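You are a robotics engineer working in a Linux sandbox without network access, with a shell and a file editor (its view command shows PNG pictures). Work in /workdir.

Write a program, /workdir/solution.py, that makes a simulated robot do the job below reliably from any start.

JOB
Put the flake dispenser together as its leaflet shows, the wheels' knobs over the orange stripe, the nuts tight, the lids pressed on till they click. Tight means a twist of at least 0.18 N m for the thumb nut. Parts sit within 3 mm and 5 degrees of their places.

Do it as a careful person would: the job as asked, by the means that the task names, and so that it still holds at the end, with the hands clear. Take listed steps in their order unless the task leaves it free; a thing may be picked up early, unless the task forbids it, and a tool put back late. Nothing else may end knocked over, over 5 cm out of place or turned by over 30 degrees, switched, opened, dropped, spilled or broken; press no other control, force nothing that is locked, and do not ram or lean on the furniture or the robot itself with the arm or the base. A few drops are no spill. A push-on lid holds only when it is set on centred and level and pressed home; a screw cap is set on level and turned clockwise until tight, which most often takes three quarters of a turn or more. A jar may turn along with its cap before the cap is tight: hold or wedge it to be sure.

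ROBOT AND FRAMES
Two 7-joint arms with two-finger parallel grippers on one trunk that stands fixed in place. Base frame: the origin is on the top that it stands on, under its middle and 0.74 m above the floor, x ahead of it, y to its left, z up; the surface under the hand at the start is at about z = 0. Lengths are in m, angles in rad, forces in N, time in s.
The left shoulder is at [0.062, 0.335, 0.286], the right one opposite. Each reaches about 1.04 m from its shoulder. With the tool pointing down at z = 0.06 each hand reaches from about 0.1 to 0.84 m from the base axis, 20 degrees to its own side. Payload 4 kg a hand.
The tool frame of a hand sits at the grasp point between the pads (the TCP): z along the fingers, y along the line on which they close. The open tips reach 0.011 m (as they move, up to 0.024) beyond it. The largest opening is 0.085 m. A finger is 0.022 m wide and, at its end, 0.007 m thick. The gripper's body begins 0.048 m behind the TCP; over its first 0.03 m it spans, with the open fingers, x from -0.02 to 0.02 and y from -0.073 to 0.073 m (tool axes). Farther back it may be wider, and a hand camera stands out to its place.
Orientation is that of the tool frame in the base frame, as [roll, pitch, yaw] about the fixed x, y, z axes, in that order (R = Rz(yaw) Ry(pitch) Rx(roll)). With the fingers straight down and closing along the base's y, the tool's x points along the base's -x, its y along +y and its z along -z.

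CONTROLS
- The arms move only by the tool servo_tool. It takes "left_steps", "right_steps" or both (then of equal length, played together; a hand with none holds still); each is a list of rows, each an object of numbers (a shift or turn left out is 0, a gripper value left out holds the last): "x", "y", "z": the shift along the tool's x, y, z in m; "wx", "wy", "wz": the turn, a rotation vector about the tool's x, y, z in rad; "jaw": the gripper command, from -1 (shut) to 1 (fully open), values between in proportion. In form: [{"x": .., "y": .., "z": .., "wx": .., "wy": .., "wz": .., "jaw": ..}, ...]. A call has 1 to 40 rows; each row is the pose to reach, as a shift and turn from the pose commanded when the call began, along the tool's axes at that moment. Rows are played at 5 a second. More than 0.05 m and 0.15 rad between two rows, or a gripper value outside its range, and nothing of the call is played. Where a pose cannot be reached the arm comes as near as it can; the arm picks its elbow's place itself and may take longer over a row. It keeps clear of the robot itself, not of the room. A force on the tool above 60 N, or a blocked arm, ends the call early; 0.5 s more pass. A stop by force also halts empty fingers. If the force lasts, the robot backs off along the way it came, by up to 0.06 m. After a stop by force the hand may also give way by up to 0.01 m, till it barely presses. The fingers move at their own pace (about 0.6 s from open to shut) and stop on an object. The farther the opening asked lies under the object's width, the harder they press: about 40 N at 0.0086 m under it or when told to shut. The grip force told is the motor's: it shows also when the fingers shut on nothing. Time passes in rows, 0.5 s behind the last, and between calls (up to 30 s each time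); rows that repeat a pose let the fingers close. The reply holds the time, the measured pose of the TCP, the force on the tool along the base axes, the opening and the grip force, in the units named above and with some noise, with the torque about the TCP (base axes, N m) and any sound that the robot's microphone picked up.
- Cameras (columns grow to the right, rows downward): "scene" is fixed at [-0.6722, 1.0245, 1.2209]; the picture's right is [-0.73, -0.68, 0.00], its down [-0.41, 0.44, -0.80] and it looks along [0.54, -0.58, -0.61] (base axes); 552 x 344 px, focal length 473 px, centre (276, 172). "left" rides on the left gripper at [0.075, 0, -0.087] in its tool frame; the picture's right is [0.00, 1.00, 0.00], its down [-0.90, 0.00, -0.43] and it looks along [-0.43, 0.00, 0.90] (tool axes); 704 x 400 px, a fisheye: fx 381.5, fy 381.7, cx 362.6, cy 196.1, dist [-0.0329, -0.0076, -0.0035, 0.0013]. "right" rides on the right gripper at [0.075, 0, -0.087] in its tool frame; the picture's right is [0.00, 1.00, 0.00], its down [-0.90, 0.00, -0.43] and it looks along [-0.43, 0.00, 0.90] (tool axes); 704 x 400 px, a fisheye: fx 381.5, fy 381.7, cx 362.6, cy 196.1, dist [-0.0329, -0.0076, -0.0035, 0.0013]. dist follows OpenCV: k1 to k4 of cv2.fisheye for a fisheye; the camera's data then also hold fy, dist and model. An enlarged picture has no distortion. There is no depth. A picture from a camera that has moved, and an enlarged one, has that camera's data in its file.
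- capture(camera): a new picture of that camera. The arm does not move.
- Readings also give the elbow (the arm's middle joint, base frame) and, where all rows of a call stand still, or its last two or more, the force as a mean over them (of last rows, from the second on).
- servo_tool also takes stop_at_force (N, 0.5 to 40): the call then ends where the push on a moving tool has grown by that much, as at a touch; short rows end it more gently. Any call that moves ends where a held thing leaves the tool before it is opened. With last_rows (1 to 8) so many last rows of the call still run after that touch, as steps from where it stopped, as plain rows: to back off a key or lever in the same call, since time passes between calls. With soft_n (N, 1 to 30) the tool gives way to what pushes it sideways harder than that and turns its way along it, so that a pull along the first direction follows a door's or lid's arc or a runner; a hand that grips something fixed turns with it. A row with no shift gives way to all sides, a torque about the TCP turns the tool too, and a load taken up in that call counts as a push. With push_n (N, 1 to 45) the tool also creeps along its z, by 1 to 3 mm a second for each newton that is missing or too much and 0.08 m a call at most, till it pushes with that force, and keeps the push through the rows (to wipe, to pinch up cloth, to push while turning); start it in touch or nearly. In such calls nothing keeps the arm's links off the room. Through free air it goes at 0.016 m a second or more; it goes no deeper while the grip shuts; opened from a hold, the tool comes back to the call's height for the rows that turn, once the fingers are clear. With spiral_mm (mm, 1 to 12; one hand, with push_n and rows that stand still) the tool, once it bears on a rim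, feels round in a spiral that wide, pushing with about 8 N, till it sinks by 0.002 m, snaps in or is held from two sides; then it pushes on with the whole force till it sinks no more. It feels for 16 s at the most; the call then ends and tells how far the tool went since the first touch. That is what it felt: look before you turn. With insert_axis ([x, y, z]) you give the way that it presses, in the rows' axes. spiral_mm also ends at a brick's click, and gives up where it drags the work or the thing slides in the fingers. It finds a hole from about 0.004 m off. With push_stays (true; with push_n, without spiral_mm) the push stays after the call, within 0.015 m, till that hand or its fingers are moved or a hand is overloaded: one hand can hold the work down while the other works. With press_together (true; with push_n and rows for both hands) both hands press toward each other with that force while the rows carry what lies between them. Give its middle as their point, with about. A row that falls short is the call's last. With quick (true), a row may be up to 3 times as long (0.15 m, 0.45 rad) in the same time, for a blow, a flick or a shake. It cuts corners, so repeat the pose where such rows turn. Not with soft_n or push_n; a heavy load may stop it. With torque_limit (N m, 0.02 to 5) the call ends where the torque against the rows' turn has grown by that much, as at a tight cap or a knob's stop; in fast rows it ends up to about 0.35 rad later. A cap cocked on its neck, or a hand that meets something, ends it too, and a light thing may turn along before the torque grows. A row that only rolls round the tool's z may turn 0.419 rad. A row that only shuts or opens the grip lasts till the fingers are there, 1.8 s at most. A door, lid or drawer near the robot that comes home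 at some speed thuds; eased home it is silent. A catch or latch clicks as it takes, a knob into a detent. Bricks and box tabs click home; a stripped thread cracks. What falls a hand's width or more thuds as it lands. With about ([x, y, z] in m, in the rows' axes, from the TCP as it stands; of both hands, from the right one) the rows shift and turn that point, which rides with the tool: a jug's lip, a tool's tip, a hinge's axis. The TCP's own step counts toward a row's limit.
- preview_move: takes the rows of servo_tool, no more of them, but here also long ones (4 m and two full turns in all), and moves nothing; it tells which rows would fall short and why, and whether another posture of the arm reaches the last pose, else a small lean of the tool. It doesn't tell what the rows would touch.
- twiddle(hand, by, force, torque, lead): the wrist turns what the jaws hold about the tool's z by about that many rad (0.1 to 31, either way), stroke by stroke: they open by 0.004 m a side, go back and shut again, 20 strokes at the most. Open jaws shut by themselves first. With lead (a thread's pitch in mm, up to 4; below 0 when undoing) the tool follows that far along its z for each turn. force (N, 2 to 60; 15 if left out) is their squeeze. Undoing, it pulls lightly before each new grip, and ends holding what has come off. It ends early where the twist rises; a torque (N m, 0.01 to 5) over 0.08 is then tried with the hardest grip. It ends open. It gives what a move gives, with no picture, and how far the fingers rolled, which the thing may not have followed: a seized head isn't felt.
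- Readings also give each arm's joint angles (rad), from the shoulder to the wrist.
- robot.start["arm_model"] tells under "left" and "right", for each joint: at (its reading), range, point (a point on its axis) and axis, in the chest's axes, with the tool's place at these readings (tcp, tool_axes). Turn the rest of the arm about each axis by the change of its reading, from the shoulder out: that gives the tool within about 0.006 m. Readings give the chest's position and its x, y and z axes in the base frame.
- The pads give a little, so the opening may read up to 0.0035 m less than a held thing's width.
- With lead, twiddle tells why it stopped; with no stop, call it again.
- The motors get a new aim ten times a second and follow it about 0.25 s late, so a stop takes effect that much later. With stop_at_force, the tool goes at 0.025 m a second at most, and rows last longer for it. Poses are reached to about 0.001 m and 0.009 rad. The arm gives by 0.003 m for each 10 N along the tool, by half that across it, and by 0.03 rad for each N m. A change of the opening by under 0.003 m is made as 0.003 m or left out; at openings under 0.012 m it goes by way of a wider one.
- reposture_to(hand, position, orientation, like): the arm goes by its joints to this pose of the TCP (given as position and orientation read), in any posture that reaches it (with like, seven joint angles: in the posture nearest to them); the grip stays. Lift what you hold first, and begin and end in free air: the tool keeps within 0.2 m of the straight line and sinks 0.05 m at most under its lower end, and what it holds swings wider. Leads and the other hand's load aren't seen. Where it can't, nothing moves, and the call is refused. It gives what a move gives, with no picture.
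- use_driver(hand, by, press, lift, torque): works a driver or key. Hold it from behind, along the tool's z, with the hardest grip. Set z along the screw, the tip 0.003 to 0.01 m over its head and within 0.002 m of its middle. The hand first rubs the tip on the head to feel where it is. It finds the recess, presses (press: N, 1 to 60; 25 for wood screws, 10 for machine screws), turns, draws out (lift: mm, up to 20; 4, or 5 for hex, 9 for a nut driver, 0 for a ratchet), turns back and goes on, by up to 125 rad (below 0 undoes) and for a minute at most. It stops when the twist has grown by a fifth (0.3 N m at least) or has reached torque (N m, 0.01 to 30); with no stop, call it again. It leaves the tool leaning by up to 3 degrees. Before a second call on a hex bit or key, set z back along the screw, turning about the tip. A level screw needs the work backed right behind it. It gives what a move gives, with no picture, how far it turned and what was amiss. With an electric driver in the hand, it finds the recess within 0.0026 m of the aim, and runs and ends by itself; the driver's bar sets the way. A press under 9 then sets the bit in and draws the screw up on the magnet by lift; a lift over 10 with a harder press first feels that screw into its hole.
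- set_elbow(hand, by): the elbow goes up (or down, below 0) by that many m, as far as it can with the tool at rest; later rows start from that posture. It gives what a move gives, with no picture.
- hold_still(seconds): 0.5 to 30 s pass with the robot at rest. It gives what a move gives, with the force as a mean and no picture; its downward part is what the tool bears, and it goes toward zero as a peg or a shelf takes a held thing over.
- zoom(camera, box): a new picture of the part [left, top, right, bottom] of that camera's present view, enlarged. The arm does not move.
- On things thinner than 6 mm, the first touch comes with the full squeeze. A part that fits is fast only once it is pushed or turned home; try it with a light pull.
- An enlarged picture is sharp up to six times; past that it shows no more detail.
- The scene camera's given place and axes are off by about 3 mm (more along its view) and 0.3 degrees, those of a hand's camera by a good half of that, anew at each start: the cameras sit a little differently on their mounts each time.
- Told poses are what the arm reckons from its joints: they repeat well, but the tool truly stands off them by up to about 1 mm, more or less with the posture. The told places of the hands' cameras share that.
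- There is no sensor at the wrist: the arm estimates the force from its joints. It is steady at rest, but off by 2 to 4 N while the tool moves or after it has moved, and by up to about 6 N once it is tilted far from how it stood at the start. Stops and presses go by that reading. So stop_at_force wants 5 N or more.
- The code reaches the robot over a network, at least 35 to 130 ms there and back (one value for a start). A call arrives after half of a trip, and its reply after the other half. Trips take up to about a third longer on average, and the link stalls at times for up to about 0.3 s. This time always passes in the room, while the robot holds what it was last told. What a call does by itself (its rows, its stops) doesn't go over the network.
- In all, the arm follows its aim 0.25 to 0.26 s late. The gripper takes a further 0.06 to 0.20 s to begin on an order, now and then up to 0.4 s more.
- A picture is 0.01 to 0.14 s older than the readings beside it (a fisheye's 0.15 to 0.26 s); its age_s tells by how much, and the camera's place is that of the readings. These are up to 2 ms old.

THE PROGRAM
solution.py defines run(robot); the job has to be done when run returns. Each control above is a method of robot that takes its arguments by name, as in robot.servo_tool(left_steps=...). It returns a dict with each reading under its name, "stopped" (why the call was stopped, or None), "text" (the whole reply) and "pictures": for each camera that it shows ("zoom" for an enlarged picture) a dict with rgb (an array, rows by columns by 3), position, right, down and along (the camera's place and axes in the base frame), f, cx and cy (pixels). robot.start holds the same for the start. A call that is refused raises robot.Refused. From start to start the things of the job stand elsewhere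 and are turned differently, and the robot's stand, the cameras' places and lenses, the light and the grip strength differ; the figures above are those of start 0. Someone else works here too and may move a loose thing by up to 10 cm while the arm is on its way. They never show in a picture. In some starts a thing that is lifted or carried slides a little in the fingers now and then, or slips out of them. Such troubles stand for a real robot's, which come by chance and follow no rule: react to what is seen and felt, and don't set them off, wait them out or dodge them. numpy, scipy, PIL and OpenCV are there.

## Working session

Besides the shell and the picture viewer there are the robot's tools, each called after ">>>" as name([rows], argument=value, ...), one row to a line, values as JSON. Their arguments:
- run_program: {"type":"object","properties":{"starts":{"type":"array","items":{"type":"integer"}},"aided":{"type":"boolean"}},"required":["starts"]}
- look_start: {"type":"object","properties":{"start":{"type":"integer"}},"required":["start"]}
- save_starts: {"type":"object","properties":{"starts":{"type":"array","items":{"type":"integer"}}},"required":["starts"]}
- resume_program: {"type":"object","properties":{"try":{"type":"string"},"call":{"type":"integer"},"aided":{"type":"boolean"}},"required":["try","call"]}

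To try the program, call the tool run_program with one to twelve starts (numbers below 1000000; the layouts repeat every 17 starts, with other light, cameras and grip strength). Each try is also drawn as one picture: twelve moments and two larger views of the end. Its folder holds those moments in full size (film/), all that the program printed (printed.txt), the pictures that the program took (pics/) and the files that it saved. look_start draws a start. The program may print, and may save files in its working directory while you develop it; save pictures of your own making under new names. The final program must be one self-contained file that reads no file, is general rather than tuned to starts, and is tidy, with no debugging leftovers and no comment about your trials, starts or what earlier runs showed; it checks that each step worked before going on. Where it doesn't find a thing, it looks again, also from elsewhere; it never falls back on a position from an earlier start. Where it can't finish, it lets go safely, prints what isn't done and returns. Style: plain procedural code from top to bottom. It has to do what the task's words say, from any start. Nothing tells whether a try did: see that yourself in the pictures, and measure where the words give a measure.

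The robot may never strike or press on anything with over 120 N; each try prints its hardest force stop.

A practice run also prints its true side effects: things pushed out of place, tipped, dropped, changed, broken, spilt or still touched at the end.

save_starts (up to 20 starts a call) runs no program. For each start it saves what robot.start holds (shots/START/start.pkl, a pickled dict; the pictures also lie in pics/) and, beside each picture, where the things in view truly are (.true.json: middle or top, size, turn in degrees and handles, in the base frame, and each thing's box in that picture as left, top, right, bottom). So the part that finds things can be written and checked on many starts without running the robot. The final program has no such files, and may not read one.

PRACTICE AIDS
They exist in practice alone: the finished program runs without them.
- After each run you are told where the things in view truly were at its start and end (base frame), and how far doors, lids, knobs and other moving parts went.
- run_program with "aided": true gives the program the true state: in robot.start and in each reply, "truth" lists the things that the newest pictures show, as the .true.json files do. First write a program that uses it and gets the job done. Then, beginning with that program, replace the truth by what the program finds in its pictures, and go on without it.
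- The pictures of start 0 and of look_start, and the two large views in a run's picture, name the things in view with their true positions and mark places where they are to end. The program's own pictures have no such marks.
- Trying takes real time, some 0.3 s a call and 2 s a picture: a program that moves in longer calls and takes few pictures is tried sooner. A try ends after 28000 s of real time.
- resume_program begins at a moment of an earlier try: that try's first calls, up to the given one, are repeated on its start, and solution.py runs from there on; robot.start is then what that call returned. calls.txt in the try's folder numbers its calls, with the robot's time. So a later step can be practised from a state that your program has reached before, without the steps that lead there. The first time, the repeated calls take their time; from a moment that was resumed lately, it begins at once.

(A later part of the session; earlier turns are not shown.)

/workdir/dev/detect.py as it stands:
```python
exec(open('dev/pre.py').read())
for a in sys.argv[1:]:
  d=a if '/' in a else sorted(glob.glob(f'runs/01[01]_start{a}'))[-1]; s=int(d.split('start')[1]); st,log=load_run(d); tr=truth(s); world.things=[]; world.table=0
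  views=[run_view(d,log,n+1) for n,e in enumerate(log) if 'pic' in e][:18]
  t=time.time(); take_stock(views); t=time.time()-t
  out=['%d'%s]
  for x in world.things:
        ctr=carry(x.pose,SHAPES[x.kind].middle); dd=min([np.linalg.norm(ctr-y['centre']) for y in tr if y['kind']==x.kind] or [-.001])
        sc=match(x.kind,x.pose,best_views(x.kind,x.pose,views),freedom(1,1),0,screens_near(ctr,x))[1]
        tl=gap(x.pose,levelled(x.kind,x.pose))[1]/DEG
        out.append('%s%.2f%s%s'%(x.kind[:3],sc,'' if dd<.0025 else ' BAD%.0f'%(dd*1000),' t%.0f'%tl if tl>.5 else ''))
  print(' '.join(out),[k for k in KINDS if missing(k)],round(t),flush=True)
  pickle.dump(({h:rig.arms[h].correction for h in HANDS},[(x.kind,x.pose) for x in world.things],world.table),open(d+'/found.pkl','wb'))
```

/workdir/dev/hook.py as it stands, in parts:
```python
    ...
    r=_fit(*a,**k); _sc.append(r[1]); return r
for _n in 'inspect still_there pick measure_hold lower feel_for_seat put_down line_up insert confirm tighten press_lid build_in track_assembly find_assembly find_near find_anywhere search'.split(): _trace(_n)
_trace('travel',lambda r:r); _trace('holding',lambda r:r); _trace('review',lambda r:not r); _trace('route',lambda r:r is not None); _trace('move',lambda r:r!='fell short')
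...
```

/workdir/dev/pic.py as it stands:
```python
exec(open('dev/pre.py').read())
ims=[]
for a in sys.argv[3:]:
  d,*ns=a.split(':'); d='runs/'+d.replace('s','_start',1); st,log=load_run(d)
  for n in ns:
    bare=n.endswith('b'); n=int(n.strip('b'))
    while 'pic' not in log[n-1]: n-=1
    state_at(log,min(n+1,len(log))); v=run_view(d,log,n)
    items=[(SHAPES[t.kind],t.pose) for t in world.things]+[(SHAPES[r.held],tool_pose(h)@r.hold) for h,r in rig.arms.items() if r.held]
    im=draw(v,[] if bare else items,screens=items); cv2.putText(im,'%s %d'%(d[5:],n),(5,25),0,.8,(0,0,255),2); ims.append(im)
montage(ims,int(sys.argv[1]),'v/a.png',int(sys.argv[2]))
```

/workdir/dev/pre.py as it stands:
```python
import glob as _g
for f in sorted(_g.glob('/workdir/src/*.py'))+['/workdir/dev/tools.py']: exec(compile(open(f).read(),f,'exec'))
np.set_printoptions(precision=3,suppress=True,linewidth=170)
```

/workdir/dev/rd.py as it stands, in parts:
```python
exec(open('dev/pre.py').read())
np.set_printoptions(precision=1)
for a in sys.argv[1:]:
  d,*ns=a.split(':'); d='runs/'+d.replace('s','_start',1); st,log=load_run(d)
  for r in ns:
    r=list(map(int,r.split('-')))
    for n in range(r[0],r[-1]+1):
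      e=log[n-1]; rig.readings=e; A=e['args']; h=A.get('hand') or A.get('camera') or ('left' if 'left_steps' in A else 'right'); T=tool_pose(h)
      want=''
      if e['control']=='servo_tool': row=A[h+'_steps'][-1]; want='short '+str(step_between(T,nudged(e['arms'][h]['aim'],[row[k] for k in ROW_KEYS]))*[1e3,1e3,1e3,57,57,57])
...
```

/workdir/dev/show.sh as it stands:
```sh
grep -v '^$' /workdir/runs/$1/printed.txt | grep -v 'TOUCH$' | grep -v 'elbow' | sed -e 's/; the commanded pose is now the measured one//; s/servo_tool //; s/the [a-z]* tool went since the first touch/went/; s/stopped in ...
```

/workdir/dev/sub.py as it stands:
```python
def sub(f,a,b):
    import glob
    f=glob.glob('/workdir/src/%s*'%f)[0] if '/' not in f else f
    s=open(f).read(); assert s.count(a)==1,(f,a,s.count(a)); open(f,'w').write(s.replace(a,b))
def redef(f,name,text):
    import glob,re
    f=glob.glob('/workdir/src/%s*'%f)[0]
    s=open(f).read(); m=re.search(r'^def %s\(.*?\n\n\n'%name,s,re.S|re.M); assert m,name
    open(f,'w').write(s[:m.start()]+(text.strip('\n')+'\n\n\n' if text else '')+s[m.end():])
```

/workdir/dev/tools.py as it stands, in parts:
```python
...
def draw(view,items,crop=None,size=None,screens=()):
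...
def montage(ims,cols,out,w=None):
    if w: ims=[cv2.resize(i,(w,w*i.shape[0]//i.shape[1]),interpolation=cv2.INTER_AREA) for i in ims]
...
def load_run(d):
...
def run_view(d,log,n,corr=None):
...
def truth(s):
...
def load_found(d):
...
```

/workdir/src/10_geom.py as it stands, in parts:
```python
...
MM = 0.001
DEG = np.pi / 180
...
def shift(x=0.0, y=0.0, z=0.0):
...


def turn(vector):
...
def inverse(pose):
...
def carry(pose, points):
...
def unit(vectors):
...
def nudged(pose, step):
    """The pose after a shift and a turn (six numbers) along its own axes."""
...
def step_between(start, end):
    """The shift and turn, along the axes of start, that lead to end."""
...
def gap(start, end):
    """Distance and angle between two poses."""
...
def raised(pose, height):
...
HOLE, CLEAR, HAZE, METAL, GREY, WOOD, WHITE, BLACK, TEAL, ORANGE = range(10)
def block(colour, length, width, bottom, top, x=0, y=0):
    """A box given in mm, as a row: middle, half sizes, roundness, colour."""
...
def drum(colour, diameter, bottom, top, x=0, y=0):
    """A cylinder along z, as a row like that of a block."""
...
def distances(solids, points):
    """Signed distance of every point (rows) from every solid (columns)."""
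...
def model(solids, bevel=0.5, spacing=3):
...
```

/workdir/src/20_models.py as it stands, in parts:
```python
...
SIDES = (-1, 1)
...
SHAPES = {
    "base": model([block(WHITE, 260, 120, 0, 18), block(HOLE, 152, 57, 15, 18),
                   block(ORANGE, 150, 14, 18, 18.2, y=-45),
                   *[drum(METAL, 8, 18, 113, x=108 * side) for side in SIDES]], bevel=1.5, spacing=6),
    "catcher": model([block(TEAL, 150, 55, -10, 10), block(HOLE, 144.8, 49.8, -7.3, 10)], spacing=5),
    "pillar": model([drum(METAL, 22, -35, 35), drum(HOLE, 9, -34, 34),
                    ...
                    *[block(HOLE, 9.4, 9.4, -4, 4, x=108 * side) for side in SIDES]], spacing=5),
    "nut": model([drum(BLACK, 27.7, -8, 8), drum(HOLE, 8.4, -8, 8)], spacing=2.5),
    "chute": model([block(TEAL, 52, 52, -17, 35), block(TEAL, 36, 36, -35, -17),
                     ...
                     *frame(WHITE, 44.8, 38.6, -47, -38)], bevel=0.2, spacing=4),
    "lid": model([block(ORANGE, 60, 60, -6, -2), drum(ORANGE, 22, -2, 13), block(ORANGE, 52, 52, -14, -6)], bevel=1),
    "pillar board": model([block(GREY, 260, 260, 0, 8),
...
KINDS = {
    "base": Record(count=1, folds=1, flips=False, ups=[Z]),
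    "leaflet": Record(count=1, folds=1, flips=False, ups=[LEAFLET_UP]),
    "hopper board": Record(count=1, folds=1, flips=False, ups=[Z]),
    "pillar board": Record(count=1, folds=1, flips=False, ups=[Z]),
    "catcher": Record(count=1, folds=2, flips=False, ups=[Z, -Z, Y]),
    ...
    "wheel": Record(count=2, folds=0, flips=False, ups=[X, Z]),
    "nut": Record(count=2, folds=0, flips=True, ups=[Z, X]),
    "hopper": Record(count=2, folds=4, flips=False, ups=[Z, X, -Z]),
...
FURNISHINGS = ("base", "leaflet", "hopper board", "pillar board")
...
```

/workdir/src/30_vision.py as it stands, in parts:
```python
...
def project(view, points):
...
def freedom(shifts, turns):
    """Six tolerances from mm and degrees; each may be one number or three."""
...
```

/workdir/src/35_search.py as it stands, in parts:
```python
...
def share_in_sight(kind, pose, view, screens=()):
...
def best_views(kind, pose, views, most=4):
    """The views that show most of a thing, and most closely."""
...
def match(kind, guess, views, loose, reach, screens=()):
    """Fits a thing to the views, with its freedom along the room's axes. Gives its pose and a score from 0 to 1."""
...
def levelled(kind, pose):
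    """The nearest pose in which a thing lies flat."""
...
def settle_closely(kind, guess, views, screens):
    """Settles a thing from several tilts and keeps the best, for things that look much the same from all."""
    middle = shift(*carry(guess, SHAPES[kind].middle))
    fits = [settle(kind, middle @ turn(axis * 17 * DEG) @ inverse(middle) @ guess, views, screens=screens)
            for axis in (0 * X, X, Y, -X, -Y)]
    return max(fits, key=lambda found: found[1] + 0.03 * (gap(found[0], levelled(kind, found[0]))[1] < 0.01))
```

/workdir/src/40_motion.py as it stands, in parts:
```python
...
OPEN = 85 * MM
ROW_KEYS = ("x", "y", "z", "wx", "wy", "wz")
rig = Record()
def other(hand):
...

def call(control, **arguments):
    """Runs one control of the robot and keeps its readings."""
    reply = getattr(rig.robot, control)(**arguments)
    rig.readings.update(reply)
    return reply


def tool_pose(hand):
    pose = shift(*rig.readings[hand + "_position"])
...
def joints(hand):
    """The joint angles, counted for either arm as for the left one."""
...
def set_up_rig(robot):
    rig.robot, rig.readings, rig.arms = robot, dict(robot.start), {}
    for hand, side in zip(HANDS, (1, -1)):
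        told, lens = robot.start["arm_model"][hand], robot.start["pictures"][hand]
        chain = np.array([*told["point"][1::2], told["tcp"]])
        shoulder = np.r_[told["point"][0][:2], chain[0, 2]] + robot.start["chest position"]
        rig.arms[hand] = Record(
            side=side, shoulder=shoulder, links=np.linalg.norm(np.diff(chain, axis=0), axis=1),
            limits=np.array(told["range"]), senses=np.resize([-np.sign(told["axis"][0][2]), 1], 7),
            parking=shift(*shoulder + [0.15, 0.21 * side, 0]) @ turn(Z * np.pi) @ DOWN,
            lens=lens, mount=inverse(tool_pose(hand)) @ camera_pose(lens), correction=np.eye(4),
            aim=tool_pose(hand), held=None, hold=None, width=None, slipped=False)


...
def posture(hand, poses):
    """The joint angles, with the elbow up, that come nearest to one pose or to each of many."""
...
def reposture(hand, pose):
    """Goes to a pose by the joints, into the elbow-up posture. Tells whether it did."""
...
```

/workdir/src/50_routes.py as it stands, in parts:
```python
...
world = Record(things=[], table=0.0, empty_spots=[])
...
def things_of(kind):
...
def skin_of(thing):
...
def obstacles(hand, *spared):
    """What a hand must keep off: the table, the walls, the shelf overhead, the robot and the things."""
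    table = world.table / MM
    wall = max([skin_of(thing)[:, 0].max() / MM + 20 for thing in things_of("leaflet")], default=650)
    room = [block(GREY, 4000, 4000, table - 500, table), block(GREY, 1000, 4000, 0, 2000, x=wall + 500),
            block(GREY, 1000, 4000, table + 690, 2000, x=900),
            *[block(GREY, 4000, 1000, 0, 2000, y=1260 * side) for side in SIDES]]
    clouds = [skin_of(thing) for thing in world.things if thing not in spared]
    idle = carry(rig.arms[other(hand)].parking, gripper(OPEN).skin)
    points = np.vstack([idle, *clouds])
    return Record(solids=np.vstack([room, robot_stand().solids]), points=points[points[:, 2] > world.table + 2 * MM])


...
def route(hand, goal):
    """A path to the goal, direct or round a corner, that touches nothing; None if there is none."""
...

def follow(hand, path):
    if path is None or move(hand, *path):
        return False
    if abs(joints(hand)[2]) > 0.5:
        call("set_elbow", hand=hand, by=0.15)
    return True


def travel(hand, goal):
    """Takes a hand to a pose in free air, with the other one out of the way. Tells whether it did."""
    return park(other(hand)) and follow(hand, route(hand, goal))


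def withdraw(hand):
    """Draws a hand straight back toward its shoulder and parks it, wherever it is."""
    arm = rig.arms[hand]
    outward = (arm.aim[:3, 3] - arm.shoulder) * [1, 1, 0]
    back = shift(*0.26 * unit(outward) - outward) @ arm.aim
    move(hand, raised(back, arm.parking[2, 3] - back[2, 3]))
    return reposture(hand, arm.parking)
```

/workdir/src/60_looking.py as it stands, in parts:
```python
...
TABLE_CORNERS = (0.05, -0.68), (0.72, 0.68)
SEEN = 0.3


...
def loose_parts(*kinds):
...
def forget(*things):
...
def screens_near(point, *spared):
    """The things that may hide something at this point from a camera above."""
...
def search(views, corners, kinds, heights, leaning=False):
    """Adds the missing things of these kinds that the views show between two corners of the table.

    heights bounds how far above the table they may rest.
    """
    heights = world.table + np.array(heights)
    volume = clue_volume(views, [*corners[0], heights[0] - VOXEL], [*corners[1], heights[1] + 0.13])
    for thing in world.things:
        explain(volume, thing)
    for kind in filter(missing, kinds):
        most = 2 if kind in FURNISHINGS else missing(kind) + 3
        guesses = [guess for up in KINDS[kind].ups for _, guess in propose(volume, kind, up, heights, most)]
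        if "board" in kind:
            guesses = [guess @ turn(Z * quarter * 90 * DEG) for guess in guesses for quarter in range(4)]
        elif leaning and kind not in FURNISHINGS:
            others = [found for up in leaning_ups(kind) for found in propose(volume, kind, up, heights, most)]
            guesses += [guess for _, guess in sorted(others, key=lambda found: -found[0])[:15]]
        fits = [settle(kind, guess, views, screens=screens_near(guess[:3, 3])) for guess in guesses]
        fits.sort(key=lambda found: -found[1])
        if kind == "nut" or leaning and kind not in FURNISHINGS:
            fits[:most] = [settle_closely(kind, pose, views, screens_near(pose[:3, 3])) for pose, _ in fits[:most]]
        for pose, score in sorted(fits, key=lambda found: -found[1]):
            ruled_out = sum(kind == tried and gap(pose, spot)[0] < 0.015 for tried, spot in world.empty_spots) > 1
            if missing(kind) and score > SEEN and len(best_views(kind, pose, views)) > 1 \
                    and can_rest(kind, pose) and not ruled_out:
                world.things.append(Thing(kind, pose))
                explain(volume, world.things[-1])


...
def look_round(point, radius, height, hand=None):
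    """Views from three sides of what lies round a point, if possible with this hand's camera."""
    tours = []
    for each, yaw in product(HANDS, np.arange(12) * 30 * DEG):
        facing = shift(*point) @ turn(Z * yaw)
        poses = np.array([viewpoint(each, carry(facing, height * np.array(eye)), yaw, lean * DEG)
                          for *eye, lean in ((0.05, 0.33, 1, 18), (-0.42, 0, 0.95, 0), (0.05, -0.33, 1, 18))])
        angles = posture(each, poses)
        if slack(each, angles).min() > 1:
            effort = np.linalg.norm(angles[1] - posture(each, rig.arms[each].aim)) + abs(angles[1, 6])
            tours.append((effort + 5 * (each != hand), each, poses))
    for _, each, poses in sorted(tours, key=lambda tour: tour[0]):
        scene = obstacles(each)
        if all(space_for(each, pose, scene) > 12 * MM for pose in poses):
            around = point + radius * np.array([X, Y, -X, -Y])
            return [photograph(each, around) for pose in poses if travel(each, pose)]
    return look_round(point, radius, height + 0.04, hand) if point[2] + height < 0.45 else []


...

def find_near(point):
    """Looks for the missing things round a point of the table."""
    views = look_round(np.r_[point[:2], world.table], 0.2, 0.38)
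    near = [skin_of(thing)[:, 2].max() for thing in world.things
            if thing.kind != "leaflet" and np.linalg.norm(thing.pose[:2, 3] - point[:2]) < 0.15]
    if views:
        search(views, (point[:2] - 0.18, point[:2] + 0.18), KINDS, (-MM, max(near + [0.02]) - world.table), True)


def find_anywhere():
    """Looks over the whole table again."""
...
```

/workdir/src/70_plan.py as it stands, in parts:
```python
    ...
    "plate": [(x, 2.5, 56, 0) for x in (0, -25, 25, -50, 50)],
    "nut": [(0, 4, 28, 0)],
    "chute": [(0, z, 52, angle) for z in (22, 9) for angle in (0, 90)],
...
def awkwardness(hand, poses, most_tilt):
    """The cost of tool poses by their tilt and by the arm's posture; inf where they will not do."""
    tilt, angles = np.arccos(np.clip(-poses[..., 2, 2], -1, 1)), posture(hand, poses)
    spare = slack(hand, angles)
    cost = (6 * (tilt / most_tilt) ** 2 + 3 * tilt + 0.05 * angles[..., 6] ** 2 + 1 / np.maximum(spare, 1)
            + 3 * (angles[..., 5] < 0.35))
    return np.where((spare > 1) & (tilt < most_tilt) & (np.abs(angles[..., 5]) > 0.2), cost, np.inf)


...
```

```bash
cd /workdir && cat > dev/astray.py <<'E'
exec(open('dev/pre.py').read())
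for d in sys.argv[1:]:
  st,log=load_run('runs/'+d); out=[]
  for n,e in enumerate(log):
    if e['control']!='servo_tool': continue
    h='left' if 'left_steps' in e['args'] else 'right'; rig.readings=e; arm=rig.arms[h]; a=posture(h,tool_pose(h))
    el=carry(shift(*arm.shoulder)@turn(-Z*a[0])@turn(Y*a[1]),Z*arm.links[0]); o=joints(h)-a
    out.append((n+1,np.linalg.norm(el-e[h+'_elbow']),el[2]-e[h+'_elbow'][2],*abs(o[4:]),joints(h)[5],a[5]))
  out=np.array(out); print(d,'pct50/90/99/max of elbow,dz,q5,q6,q7'); print(np.percentile(out[:,1:6],[50,90,99,100],axis=0).round(2))
  print([int(r[0]) for r in out if r[1]>.22 or r[5]>1.2 or r[4]>.6][:70])
E
python3 dev/astray.py 011_start3 011_start13 011_start15; python3 dev/rd.py 011s15:140-165 | grep -v zoom | sed -e 's/F \[[^]]*\]//; s/short \[[^]]*\]//; s/  */ /g' | cut -c1-150
```

```text
011_start3 pct50/90/99/max of elbow,dz,q5,q6,q7
[[0.02 0.   0.09 0.01 0.09]
 [0.06 0.01 0.31 0.04 0.29]
 [0.12 0.02 0.53 0.1  0.51]
 [0.24 0.06 0.77 0.19 0.76]]
[3]
011_start13 pct50/90/99/max of elbow,dz,q5,q6,q7
[[0.03 0.   0.14 0.01 0.12]
 [0.07 0.01 0.3  0.05 0.28]
 [0.31 0.09 0.58 0.16 1.15]
 [0.47 0.13 0.77 0.3  1.74]]
[3, 135, 141, 157, 158, 164, 166, 172, 182]
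011_start15 pct50/90/99/max of elbow,dz,q5,q6,q7
[[0.07 0.01 0.29 0.08 0.27]
 [0.26 0.12 2.68 2.61 2.71]
 [0.44 0.28 3.03 3.67 2.98]
 [0.54 0.39 3.25 3.72 3.04]]
[110, 111, 142, 143, 147, 148, 149, 150, 151, 152, 153, 156, 157, 159, 162, 164, 165, 166, 333, 334, 335, 338, 341, 344, 346, 348, 349, 350, 351, 352, 355, 356, 358, 359, 360, 361, 362, 364, 366, 367, 371, 372, 373, 374, 387, 388, 389, 390, 392, 394, 395, 396, 397, 398, 399, 402, 403, 405, 406, 407, 408, 409, 411, 413, 414, 418, 419, 420, 423, 426]
140 servo r {} [ 680.2 -327.8 285.9] wrist [ 496. -299. 534.] w63.9 [-0.5 0.4 -0.6 1.7 0.3 0.5 -0.9]
141 servo r {} [642. 112.4 238.5] wrist [474. -53. 440.] w63.9 [-0.5 0.6 0.2 1.6 0.6 0.1 -1.2]
142 servo r {} [325.9 381.3 72.2] wrist [334. 117. 234.] w63.9 [-0.5 1.3 1. 1.5 0.3 -0.2 -1.4]
143 servo r {} [266.1 399.2 65.1] wrist [307. 134. 220.] w63.9 [-0.6 1.4 1. 1.5 0.2 -0.2 -1.4]
144 set_e r {'by': 0.15} [266.8 399.2 65. ] wrist [308. 134. 220.] w63.9 [-0.9 1.1 0.2 1.5 -1. -0.5 0.3]
145 servo r {} [266.8 399.2 64.9] wrist [308. 134. 219.] w42.0 [-0.9 1.1 0.2 1.5 -1. -0.5 0.3]
147 servo r {'stop_at_force': 10} [254.7 475.8 19.5] wrist [296. 210. 174.] w42.0 [-1. 1.3 0.3 1.2 -1.1 -0.4 0.4]
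148 servo r {} [254.7 476.2 19.3] wrist [296. 211. 174.] w20.4 [-1. 1.3 0.3 1.2 -1.1 -0.4 0.5]
149 servo r {} [255.8 476.5 44.7] wrist [297. 211. 199.] w20.4 [-1. 1.2 0.3 1.3 -1.1 -0.4 0.5]
150 servo r {} [255.8 476.4 119.6] wrist [297. 211. 274.] w20.4 [-1. 1.1 0.4 1.3 -1.4 -0.3 0.7]
151 servo r {} [281.1 263.8 139.2] wrist [317. 125. 414.] w20.4 [-1.1 0.7 -0.1 1.5 -2.4 -0.7 1.2]
152 servo r {} [417.4 50. 157.3] wrist [309. 23. 447.] w20.4 [-1.5 0.6 -0.9 1.8 -2.7 -0.6 0.6]
153 servo r {} [456.1 9.9 161.9] wrist [302. -4. 431.] w20.4 [-1.6 0.7 -1. 1.9 -2.6 -0.4 0.3]
154 set_e r {'by': 0.15} [456. 10.3 162. ] wrist [302. -5. 431.] w20.4 [-1.5 0.6 -0.9 1.9 -2.9 -0.4 0.5]
156 servo r {'stop_at_force': 10} [454.5 10.5 161.6] wrist [301. -5. 430.] w20.4 [-1.5 0.6 -0.9 1.9 -2.9 -0.4 0.5]
157 servo r {'stop_at_force': 10} [454.3 10.6 150.1] wrist [300. -4. 419.] w20.4 [-1.5 0.6 -0.9 2. -2.9 -0.4 0.5]
159 servo r {'stop_at_force': 10} [454.3 9.7 141.3] wrist [302. -5. 411.] w20.4 [-1.5 0.6 -0.9 2. -2.8 -0.4 0.5]
160 servo r {'stop_at_force': 8} [454.9 10.8 39.5] wrist [302. -4. 309.] w20.4 [-1.4 0.8 -0.6 2. -2.5 -0.1 0.3]
161 servo r {} [454.9 10.8 39.4] wrist [302. -4. 309.] w30.3 [-1.4 0.8 -0.6 2. -2.5 -0.1 0.3]
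162 servo r {} [410.2 6.3 118.2] wrist [259. -8. 389.] w30.3 [-1.7 0.7 -0.9 2.1 -2.6 -0.3 0.3]
164 servo r {} [ 479.6 -348.8 190.3] wrist [ 398. -237. 467.] w30.3 [-1.2 0.7 -1.5 2.1 -2.6 -0.7 0.7]
165 servo r {} [ 317.9 -528.4 246.8] wrist [ 337. -457. 548.] w30.3 [-0.8 0.6 -1.9 2. -2.6 -1.1 1.1]
```

```bash
cd /workdir && cp -r src src_011 && python3 - <<'E'
exec(open('dev/sub.py').read())
# models
sub('20','block(HOLE, 152, 57, 15, 18)','block(HOLE, 152, 57, 12, 18)')
sub('20','model([drum(BLACK, 27.7, -8, 8), drum(HOLE, 8.4, -8, 8)], spacing=2.5)','model([drum(BLACK, 27.7, -3.8, 8), drum(BLACK, 17, -8, -3.8), drum(HOLE, 8.4, -8, 8)], spacing=2.5)')
sub('20','''    "lid": model([block(ORANGE, 60, 60, -6, -2), drum(ORANGE, 22, -2, 13), block(ORANGE, 52, 52, -14, -6)], bevel=1),''',
'''    "lid": model([block(ORANGE, 60, 60, -6.5, -2.5), drum(ORANGE, 22, -2.5, 13),
                  block(ORANGE, 52, 52, -14, -6.5)], bevel=1),''')
sub('20','''"nut": Record(count=2, folds=0, flips=True, ups=[Z, X]),''','''"nut": Record(count=2, folds=0, flips=False, ups=[Z, X, -Z]),''')
sub('70','''"nut": [(0, 4, 28, 0)],''','''"nut": [(0, z, 28, 0) for z in (4, 0)],''')

# motion
redef('40','call','''
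def call(control, **arguments):
    """Runs one control of the robot and keeps its readings."""
    reply = getattr(rig.robot, control)(**arguments)
    rig.readings.update(reply)
    rig.clicked |= any(sound in str(reply.get("heard")) for sound in ("snap", "click"))
    return reply
''')
sub('40','rig.robot, rig.readings, rig.arms = robot, dict(robot.start), {}','rig.robot, rig.readings, rig.arms, rig.clicked = robot, dict(robot.start), {}, False')
sub('40','held=None, hold=None, width=None, slipped=False)','held=None, hold=None, width=None, slipped=False, mishaps=[])')
redef('40','move','''
def astray(hand):
    """Whether an arm has left the elbow-up posture, on which all plans count."""
    arm, angles = rig.arms[hand], posture(hand, tool_pose(hand))
    elbow = arm.shoulder + carry(turn(-Z * angles[0]) @ turn(Y * angles[1]), Z * arm.links[0])
    return np.linalg.norm(elbow - rig.readings[hand + "_elbow"]) > 0.2 or abs(joints(hand) - angles)[6] > 1.1


def note_arrival(hand, goal):
    """Keeps track of the commanded pose: a small miss is the joints' play, a large one means that it has shifted."""
    miss = step_between(goal, tool_pose(hand)).reshape(2, 3)
    size = (miss ** 2).sum(1, keepdims=True)
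    rig.arms[hand].aim = nudged(goal, (miss * size / (size + np.square([[1.1 * MM], [0.008]]))).ravel())


def move(hand, *goals, width=None, stride=40 * MM, rest=0, **options):
    """Goes through the goals in straight lines. Gives why the arm was stopped, or None."""
    arm = rig.arms[hand]
    path = [arm.aim]
    for goal in goals:
        start, step = path[-1], step_between(path[-1], goal)
        count = int(max(np.linalg.norm(step[:3]) / stride, np.linalg.norm(step[3:]) / 0.14)) + 1
        path += [nudged(start, step * (index + 1) / count) for index in range(count)]
    path = path[1:] + path[-1:] * rest
    jaw = {} if width is None else {"jaw": float(np.clip(2 * width / OPEN - 1, -1, 1))}
    for first in range(0, len(path), 22):
        start, poses = arm.aim, path[first:first + 22]
        rows = [dict(zip(ROW_KEYS, step_between(start, pose).tolist()), **jaw) for pose in poses]
        stopped = call("servo_tool", **{hand + "_steps": rows}, **options)["stopped"]
        distance, angle = gap(poses[-1], tool_pose(hand))
        if stopped or "push_n" in options:
            arm.aim = tool_pose(hand)
            arm.slipped |= "left the tool" in (stopped or "")
            return stopped
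        arm.aim = poses[-1]
        if gap(start, arm.aim)[0] > 3 * MM:
            note_arrival(hand, poses[-1])
        if distance > 8 * MM or angle > 0.05:
            arm.aim = tool_pose(hand)
            return "fell short"
    return None


def back_off(hand, goal):
    """Leaves a touch. After a push the commanded pose lies deeper than the tool, so one move may not do."""
    if move(hand, goal, stride=15 * MM):
        move(hand, goal, stride=15 * MM)
''')

# routes
sub('50','''            *[block(GREY, 4000, 1000, 0, 2000, y=1260 * side) for side in SIDES]]''',
'''            *[block(GREY, 4000, 1000, 0, 2000, y=1260 * side) for side in SIDES],
            drum(WHITE, 210, 0, 500, *rig.arms[other(hand)].shoulder[:2] / MM)]''')
redef('50','park','''
def follow(hand, path):
    return path is not None and not move(hand, *path)


def withdraw(hand):
    """Draws a hand straight back toward its shoulder, above everything, and parks it. Tells whether it did."""
    arm = rig.arms[hand]
    high = raised(arm.aim, arm.parking[2, 3] - arm.aim[2, 3])
    outward = (high[:3, 3] - arm.shoulder) * [1, 1, 0]
    move(hand, high, shift(*0.26 * unit(outward) - outward) @ high)
    return reposture(hand, arm.parking)


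def park(hand):
    """Takes a hand out of the way, with its elbow up. Tells whether it is there."""
    arm = rig.arms[hand]
    if gap(arm.aim, arm.parking)[0] > 0.01 and not follow(hand, route(hand, arm.parking)):
        return withdraw(hand)
    if astray(hand):
        reposture(hand, arm.parking)
    return True
''')
s=open('src/50_routes.py').read()
i=s.index('def follow(hand, path):\n    if path is None')
s=s[:i]+'''def travel(hand, goal):
    """Takes a hand to a pose in free air, with the other one out of the way. Tells whether it did."""
    park(other(hand))
    for _ in range(2):
        if astray(hand):
            call("set_elbow", hand=hand, by=0.15)
        if astray(hand):
            park(hand)
        if follow(hand, route(hand, goal)):
            return True
        if rig.arms[hand].slipped:
            return False
    rig.arms[hand].mishaps.append(goal)
    return False


def bad_luck(hand, poses):
    """How often this hand has failed near one pose or near each of many."""
    return sum((np.linalg.norm(poses[..., :3, 3] - failed[:3, 3], axis=-1) < 0.1)
               & (np.linalg.norm(poses[..., :3, :3] - failed[:3, :3], axis=(-2, -1)) < 0.7)
               for failed in rig.arms[hand].mishaps)


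'''
open('src/50_routes.py','w').write(s)

# plan
sub('70','''    cost = (6 * (tilt / most_tilt) ** 2 + 3 * tilt + 0.05 * angles[..., 6] ** 2 + 1 / np.maximum(spare, 1)
            + 3 * (angles[..., 5] < 0.35))''','''    cost = (6 * (tilt / most_tilt) ** 2 + 3 * tilt + 0.05 * angles[..., 6] ** 2 + 0.6 * angles[..., 1] ** 2
            + 1 / np.maximum(spare, 1) + 3 * (angles[..., 5] < 0.35) + 4 * bad_luck(hand, poses))''')

# search
redef('35','settle','''
def unsupported(kind, pose, screens):
    """Whether a thing could not lie like this: inside something, afloat, or tilted with nothing to lean on."""
    skin = carry(pose, SHAPES[kind].skin)
    spaces = [skin[:, 2].min() - world.table]
    for shape, place in screens:
        apart, holes = distances(shape.solids, carry(inverse(place), skin)), shape.solids[:, 7] == HOLE
        spaces += list(np.maximum(apart[:, ~holes], -apart[:, holes].min(1, initial=1, keepdims=True)).min(0))
    tilted = gap(pose, levelled(kind, pose))[1] > 0.1 * DEG
    return min(spaces) < -2.5 * MM or sum(space < 2.5 * MM for space in spaces) < 1 + tilted


def likelihood(kind, pose, score, screens):
    """A fit's score, with a leaning toward things that are supported, lie flat and stand upright."""
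    flat, upright = gap(pose, levelled(kind, pose))[1] < 0.1 * DEG, pose[2, 2] > 0 or KINDS[kind].flips
    return score + 0.04 * flat + 0.03 * upright - 0.15 * (kind not in FURNISHINGS and unsupported(kind, pose, screens))


def settle(kind, guess, views, reach=7 * MM, screens=()):
    """Fits a thing that lies about: flat, unless the views or its neighbours show it tilted.

    Gives its pose and score.
    """
    views, flat = best_views(kind, guess, views), freedom(8, [0.01, 0.01, 15])
    if kind in FURNISHINGS:
        return match(kind, guess, views, freedom(8, 1) if kind == "leaflet" else flat, reach, screens)
    pose, score = match(kind, guess, views, freedom(8, 15), reach, screens)
    if not KINDS[kind].folds:
        pose = pose @ turn(Z * np.arctan2(pose[2, 1], pose[2, 0]))
    fits, tilt = [(pose, score)], gap(pose, levelled(kind, pose))[1]
    if score > 0.25 and tilt < 25 * DEG:
        fits += [match(kind, levelled(kind, start), views, flat, near, screens)
                 for start, near in [(pose, 3 * MM), (guess, reach)][:1 + (tilt > 3 * DEG)]]
    return max(fits, key=lambda found: likelihood(kind, *found, screens))
''')
sub('35','''    return max(fits, key=lambda found: found[1] + 0.03 * (gap(found[0], levelled(kind, found[0]))[1] < 0.01))''','''    return max(fits, key=lambda found: likelihood(kind, *found, screens))''')
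sub('60','''        for pose, score in sorted(fits, key=lambda found: -found[1]):''','''        for pose, score in sorted(fits, key=lambda found: -likelihood(kind, *found, screens_near(found[0][:3, 3]))):''')
sub('60','SEEN = 0.3\n','# The scores from which a fit counts as a sighting, and as a sure one.\nSEEN, SURE = 0.3, 0.45\n')
sub('60','''            tours.append((effort + 5 * (each != hand), each, poses))''','''            tours.append((effort + 5 * (each != hand) + 4 * np.sum(bad_luck(each, poses)), each, poses))''')
redef('60','review','''
def review(views, *spared):
    """Updates the loose parts and boards that the views show. Gives the parts that are gone, now forgotten."""
    gone = []
    for thing in things_of("hopper board") + things_of("pillar board") + loose_parts():
        screens = screens_near(thing.pose[:3, 3], thing)
        showing = [view for view in views if share_in_sight(thing.kind, thing.pose, view, screens) > 0.5]
        if len(showing) > 1 and thing not in spared:
            pose, score = settle(thing.kind, thing.pose, showing, 5 * MM, screens)
            if score > SURE:
                thing.pose = pose
            elif thing.kind not in FURNISHINGS:
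                gone.append(thing)
    forget(*gone)
    return gone
''')
redef('60','find_near','''
def find_near(point):
    """Looks for the missing things round a point of the table."""
    views = look_round(np.r_[point[:2], world.table], 0.2, 0.38)
    review(views)
    near = [skin_of(thing)[:, 2].max() for thing in world.things
            if thing.kind != "leaflet" and np.linalg.norm(thing.pose[:2, 3] - point[:2]) < 0.15]
    if views and any(map(missing, KINDS)):
        search(views, (point[:2] - 0.18, point[:2] + 0.18), KINDS, (-MM, max(near + [0.02]) - world.table), True)
''')
E
python3 dev/detect.py 0 5 6 8 9 10 > /tmp/a.txt & python3 dev/detect.py 11 13 14 15 16 27 3 > /tmp/b.txt; wait; cat /tmp/a.txt /tmp/b.txt
```

```text
0 bas0.77 lea0.52 BAD10 hop0.51 pil0.66 cat0.78 pla0.93 chu0.67 chu0.65 lid0.86 lid0.82 whe0.76 whe0.76 nut0.90 nut0.90 hop0.72 hop0.63 pil0.85 pil0.83 [] 64
5 bas0.70 lea0.21 BAD36 hop0.66 pil0.56 cat0.73 pla0.80 chu0.78 chu0.74 lid0.86 lid0.86 whe0.76 whe0.73 nut0.72 nut0.71 hop0.73 hop0.72 pil0.68 pil0.64 [] 62
6 bas0.74 lea0.51 BAD12 hop0.68 pil0.66 cat0.85 pla0.95 chu0.75 chu0.75 BAD3 lid0.88 lid0.88 whe0.79 whe0.77 nut0.93 nut0.89 hop0.74 hop0.72 pil0.80 pil0.78 [] 61
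8 bas0.77 lea0.54 BAD5 hop0.64 pil0.48 cat0.80 pla0.83 chu0.79 chu0.78 lid0.86 lid0.80 whe0.75 whe0.68 nut0.85 nut0.79 hop0.71 hop0.56 BAD5 t8 pil0.73 pil0.72 [] 67
9 bas0.74 lea0.52 BAD5 hop0.64 pil0.64 cat0.79 pla0.88 chu0.71 chu0.66 lid0.83 lid0.74 t13 whe0.70 whe0.67 nut0.85 nut0.84 hop0.71 hop0.66 BAD5 pil0.76 pil0.74 [] 65
10 bas0.83 lea0.67 BAD5 hop0.59 pil0.63 cat0.80 pla0.93 chu0.79 chu0.73 lid0.86 lid0.79 whe0.75 whe0.71 nut0.86 nut0.72 BAD3 hop0.77 hop0.77 pil0.78 pil0.77 [] 64
11 bas0.75 hop0.58 pil0.61 lea0.74 BAD9 cat0.70 pla0.90 chu0.78 chu0.68 lid0.87 lid0.85 whe0.68 BAD3 whe0.71 t14 nut0.71 nut0.61 hop0.78 BAD4 hop0.70 pil0.75 pil0.71 [] 66
13 bas0.69 lea0.29 BAD5 hop0.58 pil0.49 cat0.74 pla0.79 chu0.77 chu0.79 lid0.81 lid0.79 whe0.80 whe0.79 nut0.81 nut0.79 hop0.77 hop0.76 pil0.69 pil0.63 [] 63
14 bas0.76 lea0.41 BAD8 hop0.60 pil0.54 cat0.78 pla0.90 chu0.75 chu0.67 lid0.85 lid0.76 whe0.80 whe0.72 nut0.86 nut0.55 t15 hop0.70 hop0.65 BAD3 pil0.82 pil0.81 [] 61
15 bas0.79 lea0.27 hop0.68 pil0.68 cat0.82 pla0.95 chu0.73 chu0.72 lid0.86 lid0.83 whe0.79 whe0.78 nut0.89 nut0.90 hop0.70 hop0.63 pil0.84 pil0.76 [] 65
16 bas0.79 lea0.13 BAD35 hop0.51 pil0.71 cat0.83 pla0.89 chu0.75 chu0.71 lid0.86 lid0.78 whe0.77 whe0.75 nut0.89 nut0.85 hop0.72 hop0.68 pil0.77 pil0.76 [] 63
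27 bas0.75 lea0.56 t1 hop0.59 pil0.63 cat0.74 pla0.85 chu0.81 chu0.79 lid0.84 lid0.66 whe0.74 whe0.69 nut0.74 nut0.59 BAD3 hop0.75 hop0.73 pil0.78 pil0.63 [] 67
3 bas0.77 lea0.68 hop0.57 pil0.58 cat0.81 pla0.95 chu0.80 chu0.75 lid0.90 lid0.85 whe0.78 whe0.81 nut0.91 nut0.90 hop0.82 hop0.78 pil0.78 pil0.78 [] 64
```

```bash
cd /workdir && sed -n 6,25p dev/tools.py; cat > dev/crop.py <<'E'
exec(open('dev/pre.py').read())
ims=[]
for a in sys.argv[1:]:
    s,kind,i=a.split(':'); d=sorted(glob.glob(f'runs/01[01]_start{s}'))[-1]; st,log,corr=load_found(d)
    views=[run_view(d,log,n+1,corr) for n,e in enumerate(log) if 'pic' in e][:18]
    x=things_of(kind)[int(i)]; ctr=carry(x.pose,SHAPES[kind].middle)
    t=min([y for y in truth(int(s)) if y['kind']==kind],key=lambda y:np.linalg.norm(ctr-y['centre']))
    print(a,(ctr-t['centre'])*1000,x.pose[:3,2])
    for v in best_views(kind,x.pose,views)[:2]:
        px=project(v,skin_of(x)); c=(px.min(0)+px.max(0))/2; h=np.ptp(px,axis=0).max()*.7
        ims.append(draw(v,[(SHAPES[kind],x.pose)],crop=(c[0]-h,c[1]-h,c[0]+h,c[1]+h),size=320))
montage(ims,4,'v/a.png',320)
E
python3 dev/crop.py 9:hopper:1 11:hopper:0 14:hopper:1 8:hopper:1 10:nut:1 11:nut:1
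```

```text
def draw(view,items,crop=None,size=None,screens=()):
    im=np.ascontiguousarray(view.rgb[:,:,::-1]); sc=1; o=np.zeros(2)
    if crop is not None:
        c=project(view,np.array(crop[0])); r=crop[1]*view.focal/np.linalg.norm(view.camera[:3,3]-crop[0])
        sc=size/(2*r); o=c-r
        im=cv2.warpAffine(im,np.array([[sc,0,-o[0]*sc],[0,sc,-o[1]*sc]]),(size,size),flags=cv2.INTER_CUBIC)
    for it in items:
        shape,pose=it[:2]
        e=outline(shape,carry(inverse(pose),view.camera[:3,3])); P=carry(pose,e.points); s=in_sight(view,P,[x for x in screens if x[1] is not pose])
        for p,c in zip((project(view,P[s])-o)*sc,e.colours[s]):
            cv2.circle(im,tuple(int(round(x*16)) for x in p),16,(255,0,255) if c>1 else (0,255,255),-1,cv2.LINE_AA,4)
        if len(it)>2:
            p=(project(view,carry(pose,shape.middle))-o)*sc
            if np.abs(p).max()<5000: cv2.putText(im,it[2],(int(p[0])-20,int(p[1])),0,0.45,(0,0,255),1,cv2.LINE_AA)
    return im
def montage(ims,cols,out,w=None):
    if w: ims=[cv2.resize(i,(w,w*i.shape[0]//i.shape[1]),interpolation=cv2.INTER_AREA) for i in ims]
    ims=list(ims)
    while len(ims)%cols: ims.append(ims[0]*0)
    cv2.imwrite(out,np.vstack([np.hstack(ims[r:r+cols]) for r in range(0,len(ims),cols)]))
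9:hopper:1 [-1.895 -1.49   3.928] [ 0.606 -0.796  0.   ]Traceback (most recent call last):
  File "/workdir/dev/crop.py", line 11, in <module>
    ims.append(draw(v,[(SHAPES[kind],x.pose)],crop=(c[0]-h,c[1]-h,c[0]+h,c[1]+h),size=320))
               ~~~~^^^^^^^^^^^^^^^^^^^^^^^^^^^^^^^^^^^^^^^^^^^^^^^^^^^^^^^^^^^^^^^^^^^^^^^
  File "/workdir/dev/tools.py", line 16, in draw
    cv2.circle(im,tuple(int(round(x*16)) for x in p),16,(255,0,255) if c>1 else (0,255,255),-1,cv2.LINE_AA,4)
    ~~~~~~~~~~^^^^^^^^^^^^^^^^^^^^^^^^^^^^^^^^^^^^^^^^^^^^^^^^^^^^^^^^^^^^^^^^^^^^^^^^^^^^^^^^^^^^^^^^^^^^^^^
cv2.error: OpenCV(4.12.0) :-1: error: (-5:Bad argument) in function 'circle'
> Overload resolution failed:
>  - Can't parse 'center'. Sequence item with index 0 has a wrong type
>  - Can't parse 'center'. Sequence item with index 0 has a wrong type
```

```bash
cd /workdir && sed -i 's/crop=(c\[0\]-h,c\[1\]-h,c\[0\]+h,c\[1\]+h)/crop=(ctr,SHAPES[kind].radius*1.3)/' dev/crop.py && python3 dev/crop.py 9:hopper:1 11:hopper:0 14:hopper:1 8:hopper:1 10:nut:1 11:nut:1
```

```text
9:hopper:1 [-1.895 -1.49   3.928] [ 0.606 -0.796  0.   ]
11:hopper:0 [0.319 0.941 4.133] [-0.  0.  1.]
14:hopper:1 [ 0.247 -0.348  2.618] [-0.  0.  1.]
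8:hopper:1 [-1.889 -3.078 -3.64 ] [ 0.018 -0.141  0.99 ]
10:nut:1 [ 0.838 -1.399 -2.025] [-0. -0.  1.]
11:nut:1 [ 1.09  -1.136 -1.542] [-0. -0.  1.]
```

View /workdir/v/a.png

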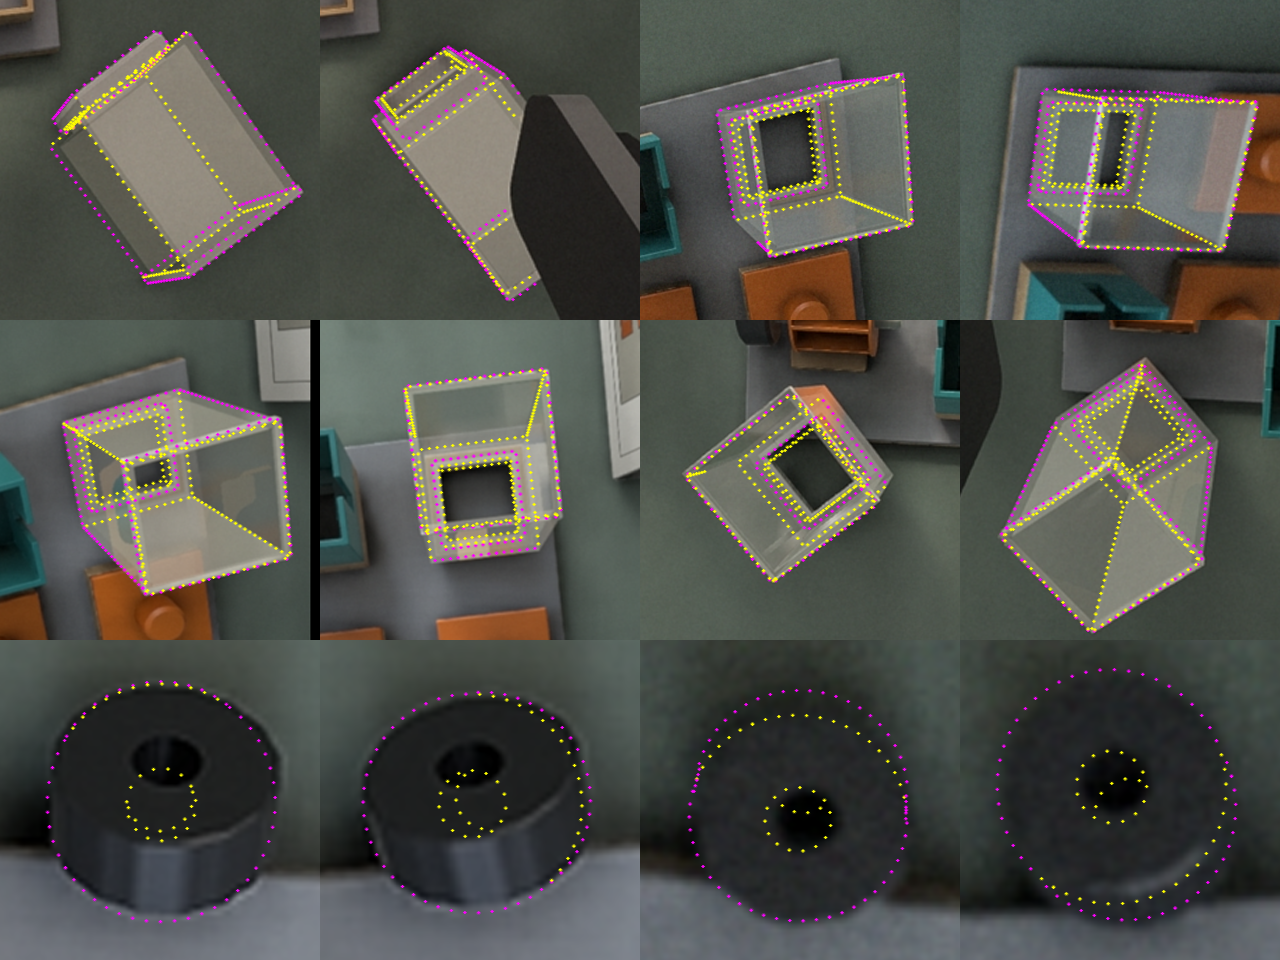

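```bash
cd /workdir && cat > /tmp/n.py <<'E'
exec(open('dev/pre.py').read())
for a in sys.argv[1:]:
    s,kind,i=a.split(':'); d=sorted(glob.glob(f'runs/01[01]_start{s}'))[-1]; st,log,corr=load_found(d)
    views=[run_view(d,log,n+1,corr) for n,e in enumerate(log) if 'pic' in e][:18]
    x=things_of(kind)[int(i)]; ctr=carry(x.pose,SHAPES[kind].middle); sc=screens_near(ctr,x); M=shift(*ctr)
    t=min([y for y in truth(int(s)) if y['kind']==kind],key=lambda y:np.linalg.norm(ctr-y['centre']))
    T=time.time(); out=[]
    for tilt in (0,20,45):
      for k in range(6 if tilt else 1):
        g=M@turn(carry(turn(Z*k*60*DEG),X)*tilt*DEG)@inverse(M)@x.pose
        p,score=match(kind,g,best_views(kind,g,views),freedom(8,15),5*MM,sc)
        out.append((round(score,2),tilt,round(np.arccos(p[2,2])/DEG),int(unsupported(kind,p,sc)),round(np.linalg.norm(carry(p,SHAPES[kind].middle)-t['centre'])*1000,1)))
    print(a,round(time.time()-T,1),[tuple(map(float,o)) for o in sorted(out)[::-1][:5]])
E
python3 /tmp/n.py 10:nut:1 27:nut:1 11:nut:1 14:nut:1 8:hopper:1 11:hopper:0 9:hopper:1 9:lid:1 11:wheel:1
```

```text
10:nut:1 1.2 [(0.87, 45.0, 52.0, 0.0, 1.0), (0.72, 20.0, 13.0, 0.0, 2.8), (0.72, 20.0, 11.0, 0.0, 2.7), (0.72, 20.0, 8.0, 0.0, 2.8), (0.72, 20.0, 2.0, 1.0, 2.5)]
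27:nut:1 1.2 [(0.73, 45.0, 53.0, 0.0, 0.9), (0.6, 20.0, 6.0, 0.0, 2.9), (0.6, 20.0, 6.0, 0.0, 2.9), (0.6, 20.0, 5.0, 0.0, 3.0), (0.6, 20.0, 4.0, 0.0, 3.1)]
11:nut:1 1.3 [(0.66, 20.0, 18.0, 0.0, 1.0), (0.64, 20.0, 13.0, 0.0, 1.7), (0.64, 20.0, 12.0, 0.0, 2.0), (0.64, 0.0, 10.0, 0.0, 2.0), (0.61, 45.0, 27.0, 0.0, 2.6)]
14:nut:1 1.2 [(0.56, 20.0, 15.0, 0.0, 0.6), (0.56, 20.0, 15.0, 0.0, 0.5), (0.56, 0.0, 15.0, 0.0, 0.6), (0.55, 20.0, 15.0, 0.0, 0.6), (0.55, 20.0, 14.0, 0.0, 0.6)]
8:hopper:1 1.9 [(0.73, 0.0, 10.0, 0.0, 1.0), (0.44, 20.0, 22.0, 1.0, 4.2), (0.36, 20.0, 14.0, 1.0, 2.5), (0.35, 20.0, 25.0, 1.0, 5.0), (0.34, 45.0, 45.0, 1.0, 6.3)]
11:hopper:0 2.8 [(0.79, 0.0, 0.0, 1.0, 4.2), (0.43, 20.0, 19.0, 0.0, 3.9), (0.4, 20.0, 18.0, 0.0, 4.6), (0.39, 45.0, 47.0, 1.0, 4.1), (0.38, 20.0, 19.0, 1.0, 1.8)]
9:hopper:1 1.1 [(0.66, 0.0, 90.0, 1.0, 4.6), (0.43, 20.0, 104.0, 1.0, 3.7), (0.43, 20.0, 88.0, 1.0, 3.2), (0.41, 45.0, 87.0, 1.0, 3.4), (0.41, 20.0, 87.0, 1.0, 3.5)]
9:lid:1 1.6 [(0.76, 20.0, 15.0, 0.0, 1.2), (0.76, 20.0, 14.0, 0.0, 0.9), (0.75, 20.0, 14.0, 0.0, 0.9), (0.75, 20.0, 13.0, 0.0, 0.7), (0.75, 0.0, 13.0, 0.0, 0.7)]
11:wheel:1 1.5 [(0.73, 20.0, 77.0, 0.0, 2.1), (0.73, 20.0, 77.0, 0.0, 2.1), (0.72, 20.0, 77.0, 0.0, 2.0), (0.72, 0.0, 77.0, 0.0, 2.0), (0.71, 45.0, 78.0, 0.0, 2.1)]
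```

```bash
cd /workdir && sh dev/show.sh 011_start15 150 | grep -n -i "hopper@" | tail -8; python3 dev/pic.py 2 640 011s3:401b:401:398b:398
```

```text
267: 726 2080 inspect hopper@[ 543 -520 25] None -> True [-0.1 -0.2 0.6 -0. -0. 0. ] 
270: 728 2088 pick hopper@[ 543 -520 26] plan(right c12 t30/60 w59/79) -> False w 68.1 
271: 738 2111 inspect hopper@[ 543 -520 26] None -> True [-0. 0.3 -0.8 0. 0. -0. ] 
274: 740 2120 pick hopper@[ 543 -520 25] plan(right c12 t30/60 w59/79) -> False w 68.1 
275: 750 2143 inspect hopper@[ 543 -520 25] None -> True [ 0.2 -0.2 0.4 -0. -0. 0.1] 
278: 752 2151 pick hopper@[ 543 -520 25] plan(right c12 t30/60 w59/79) -> False w 68.1 
280: 762 2174 inspect hopper@[ 543 -520 25] None -> True [-0.2 -0.2 0.1 -0. 0. -0.1] 
283: 764 2183 pick hopper@[ 543 -520 26] plan(right c12 t30/60 w59/79) -> False w 68.1 
```

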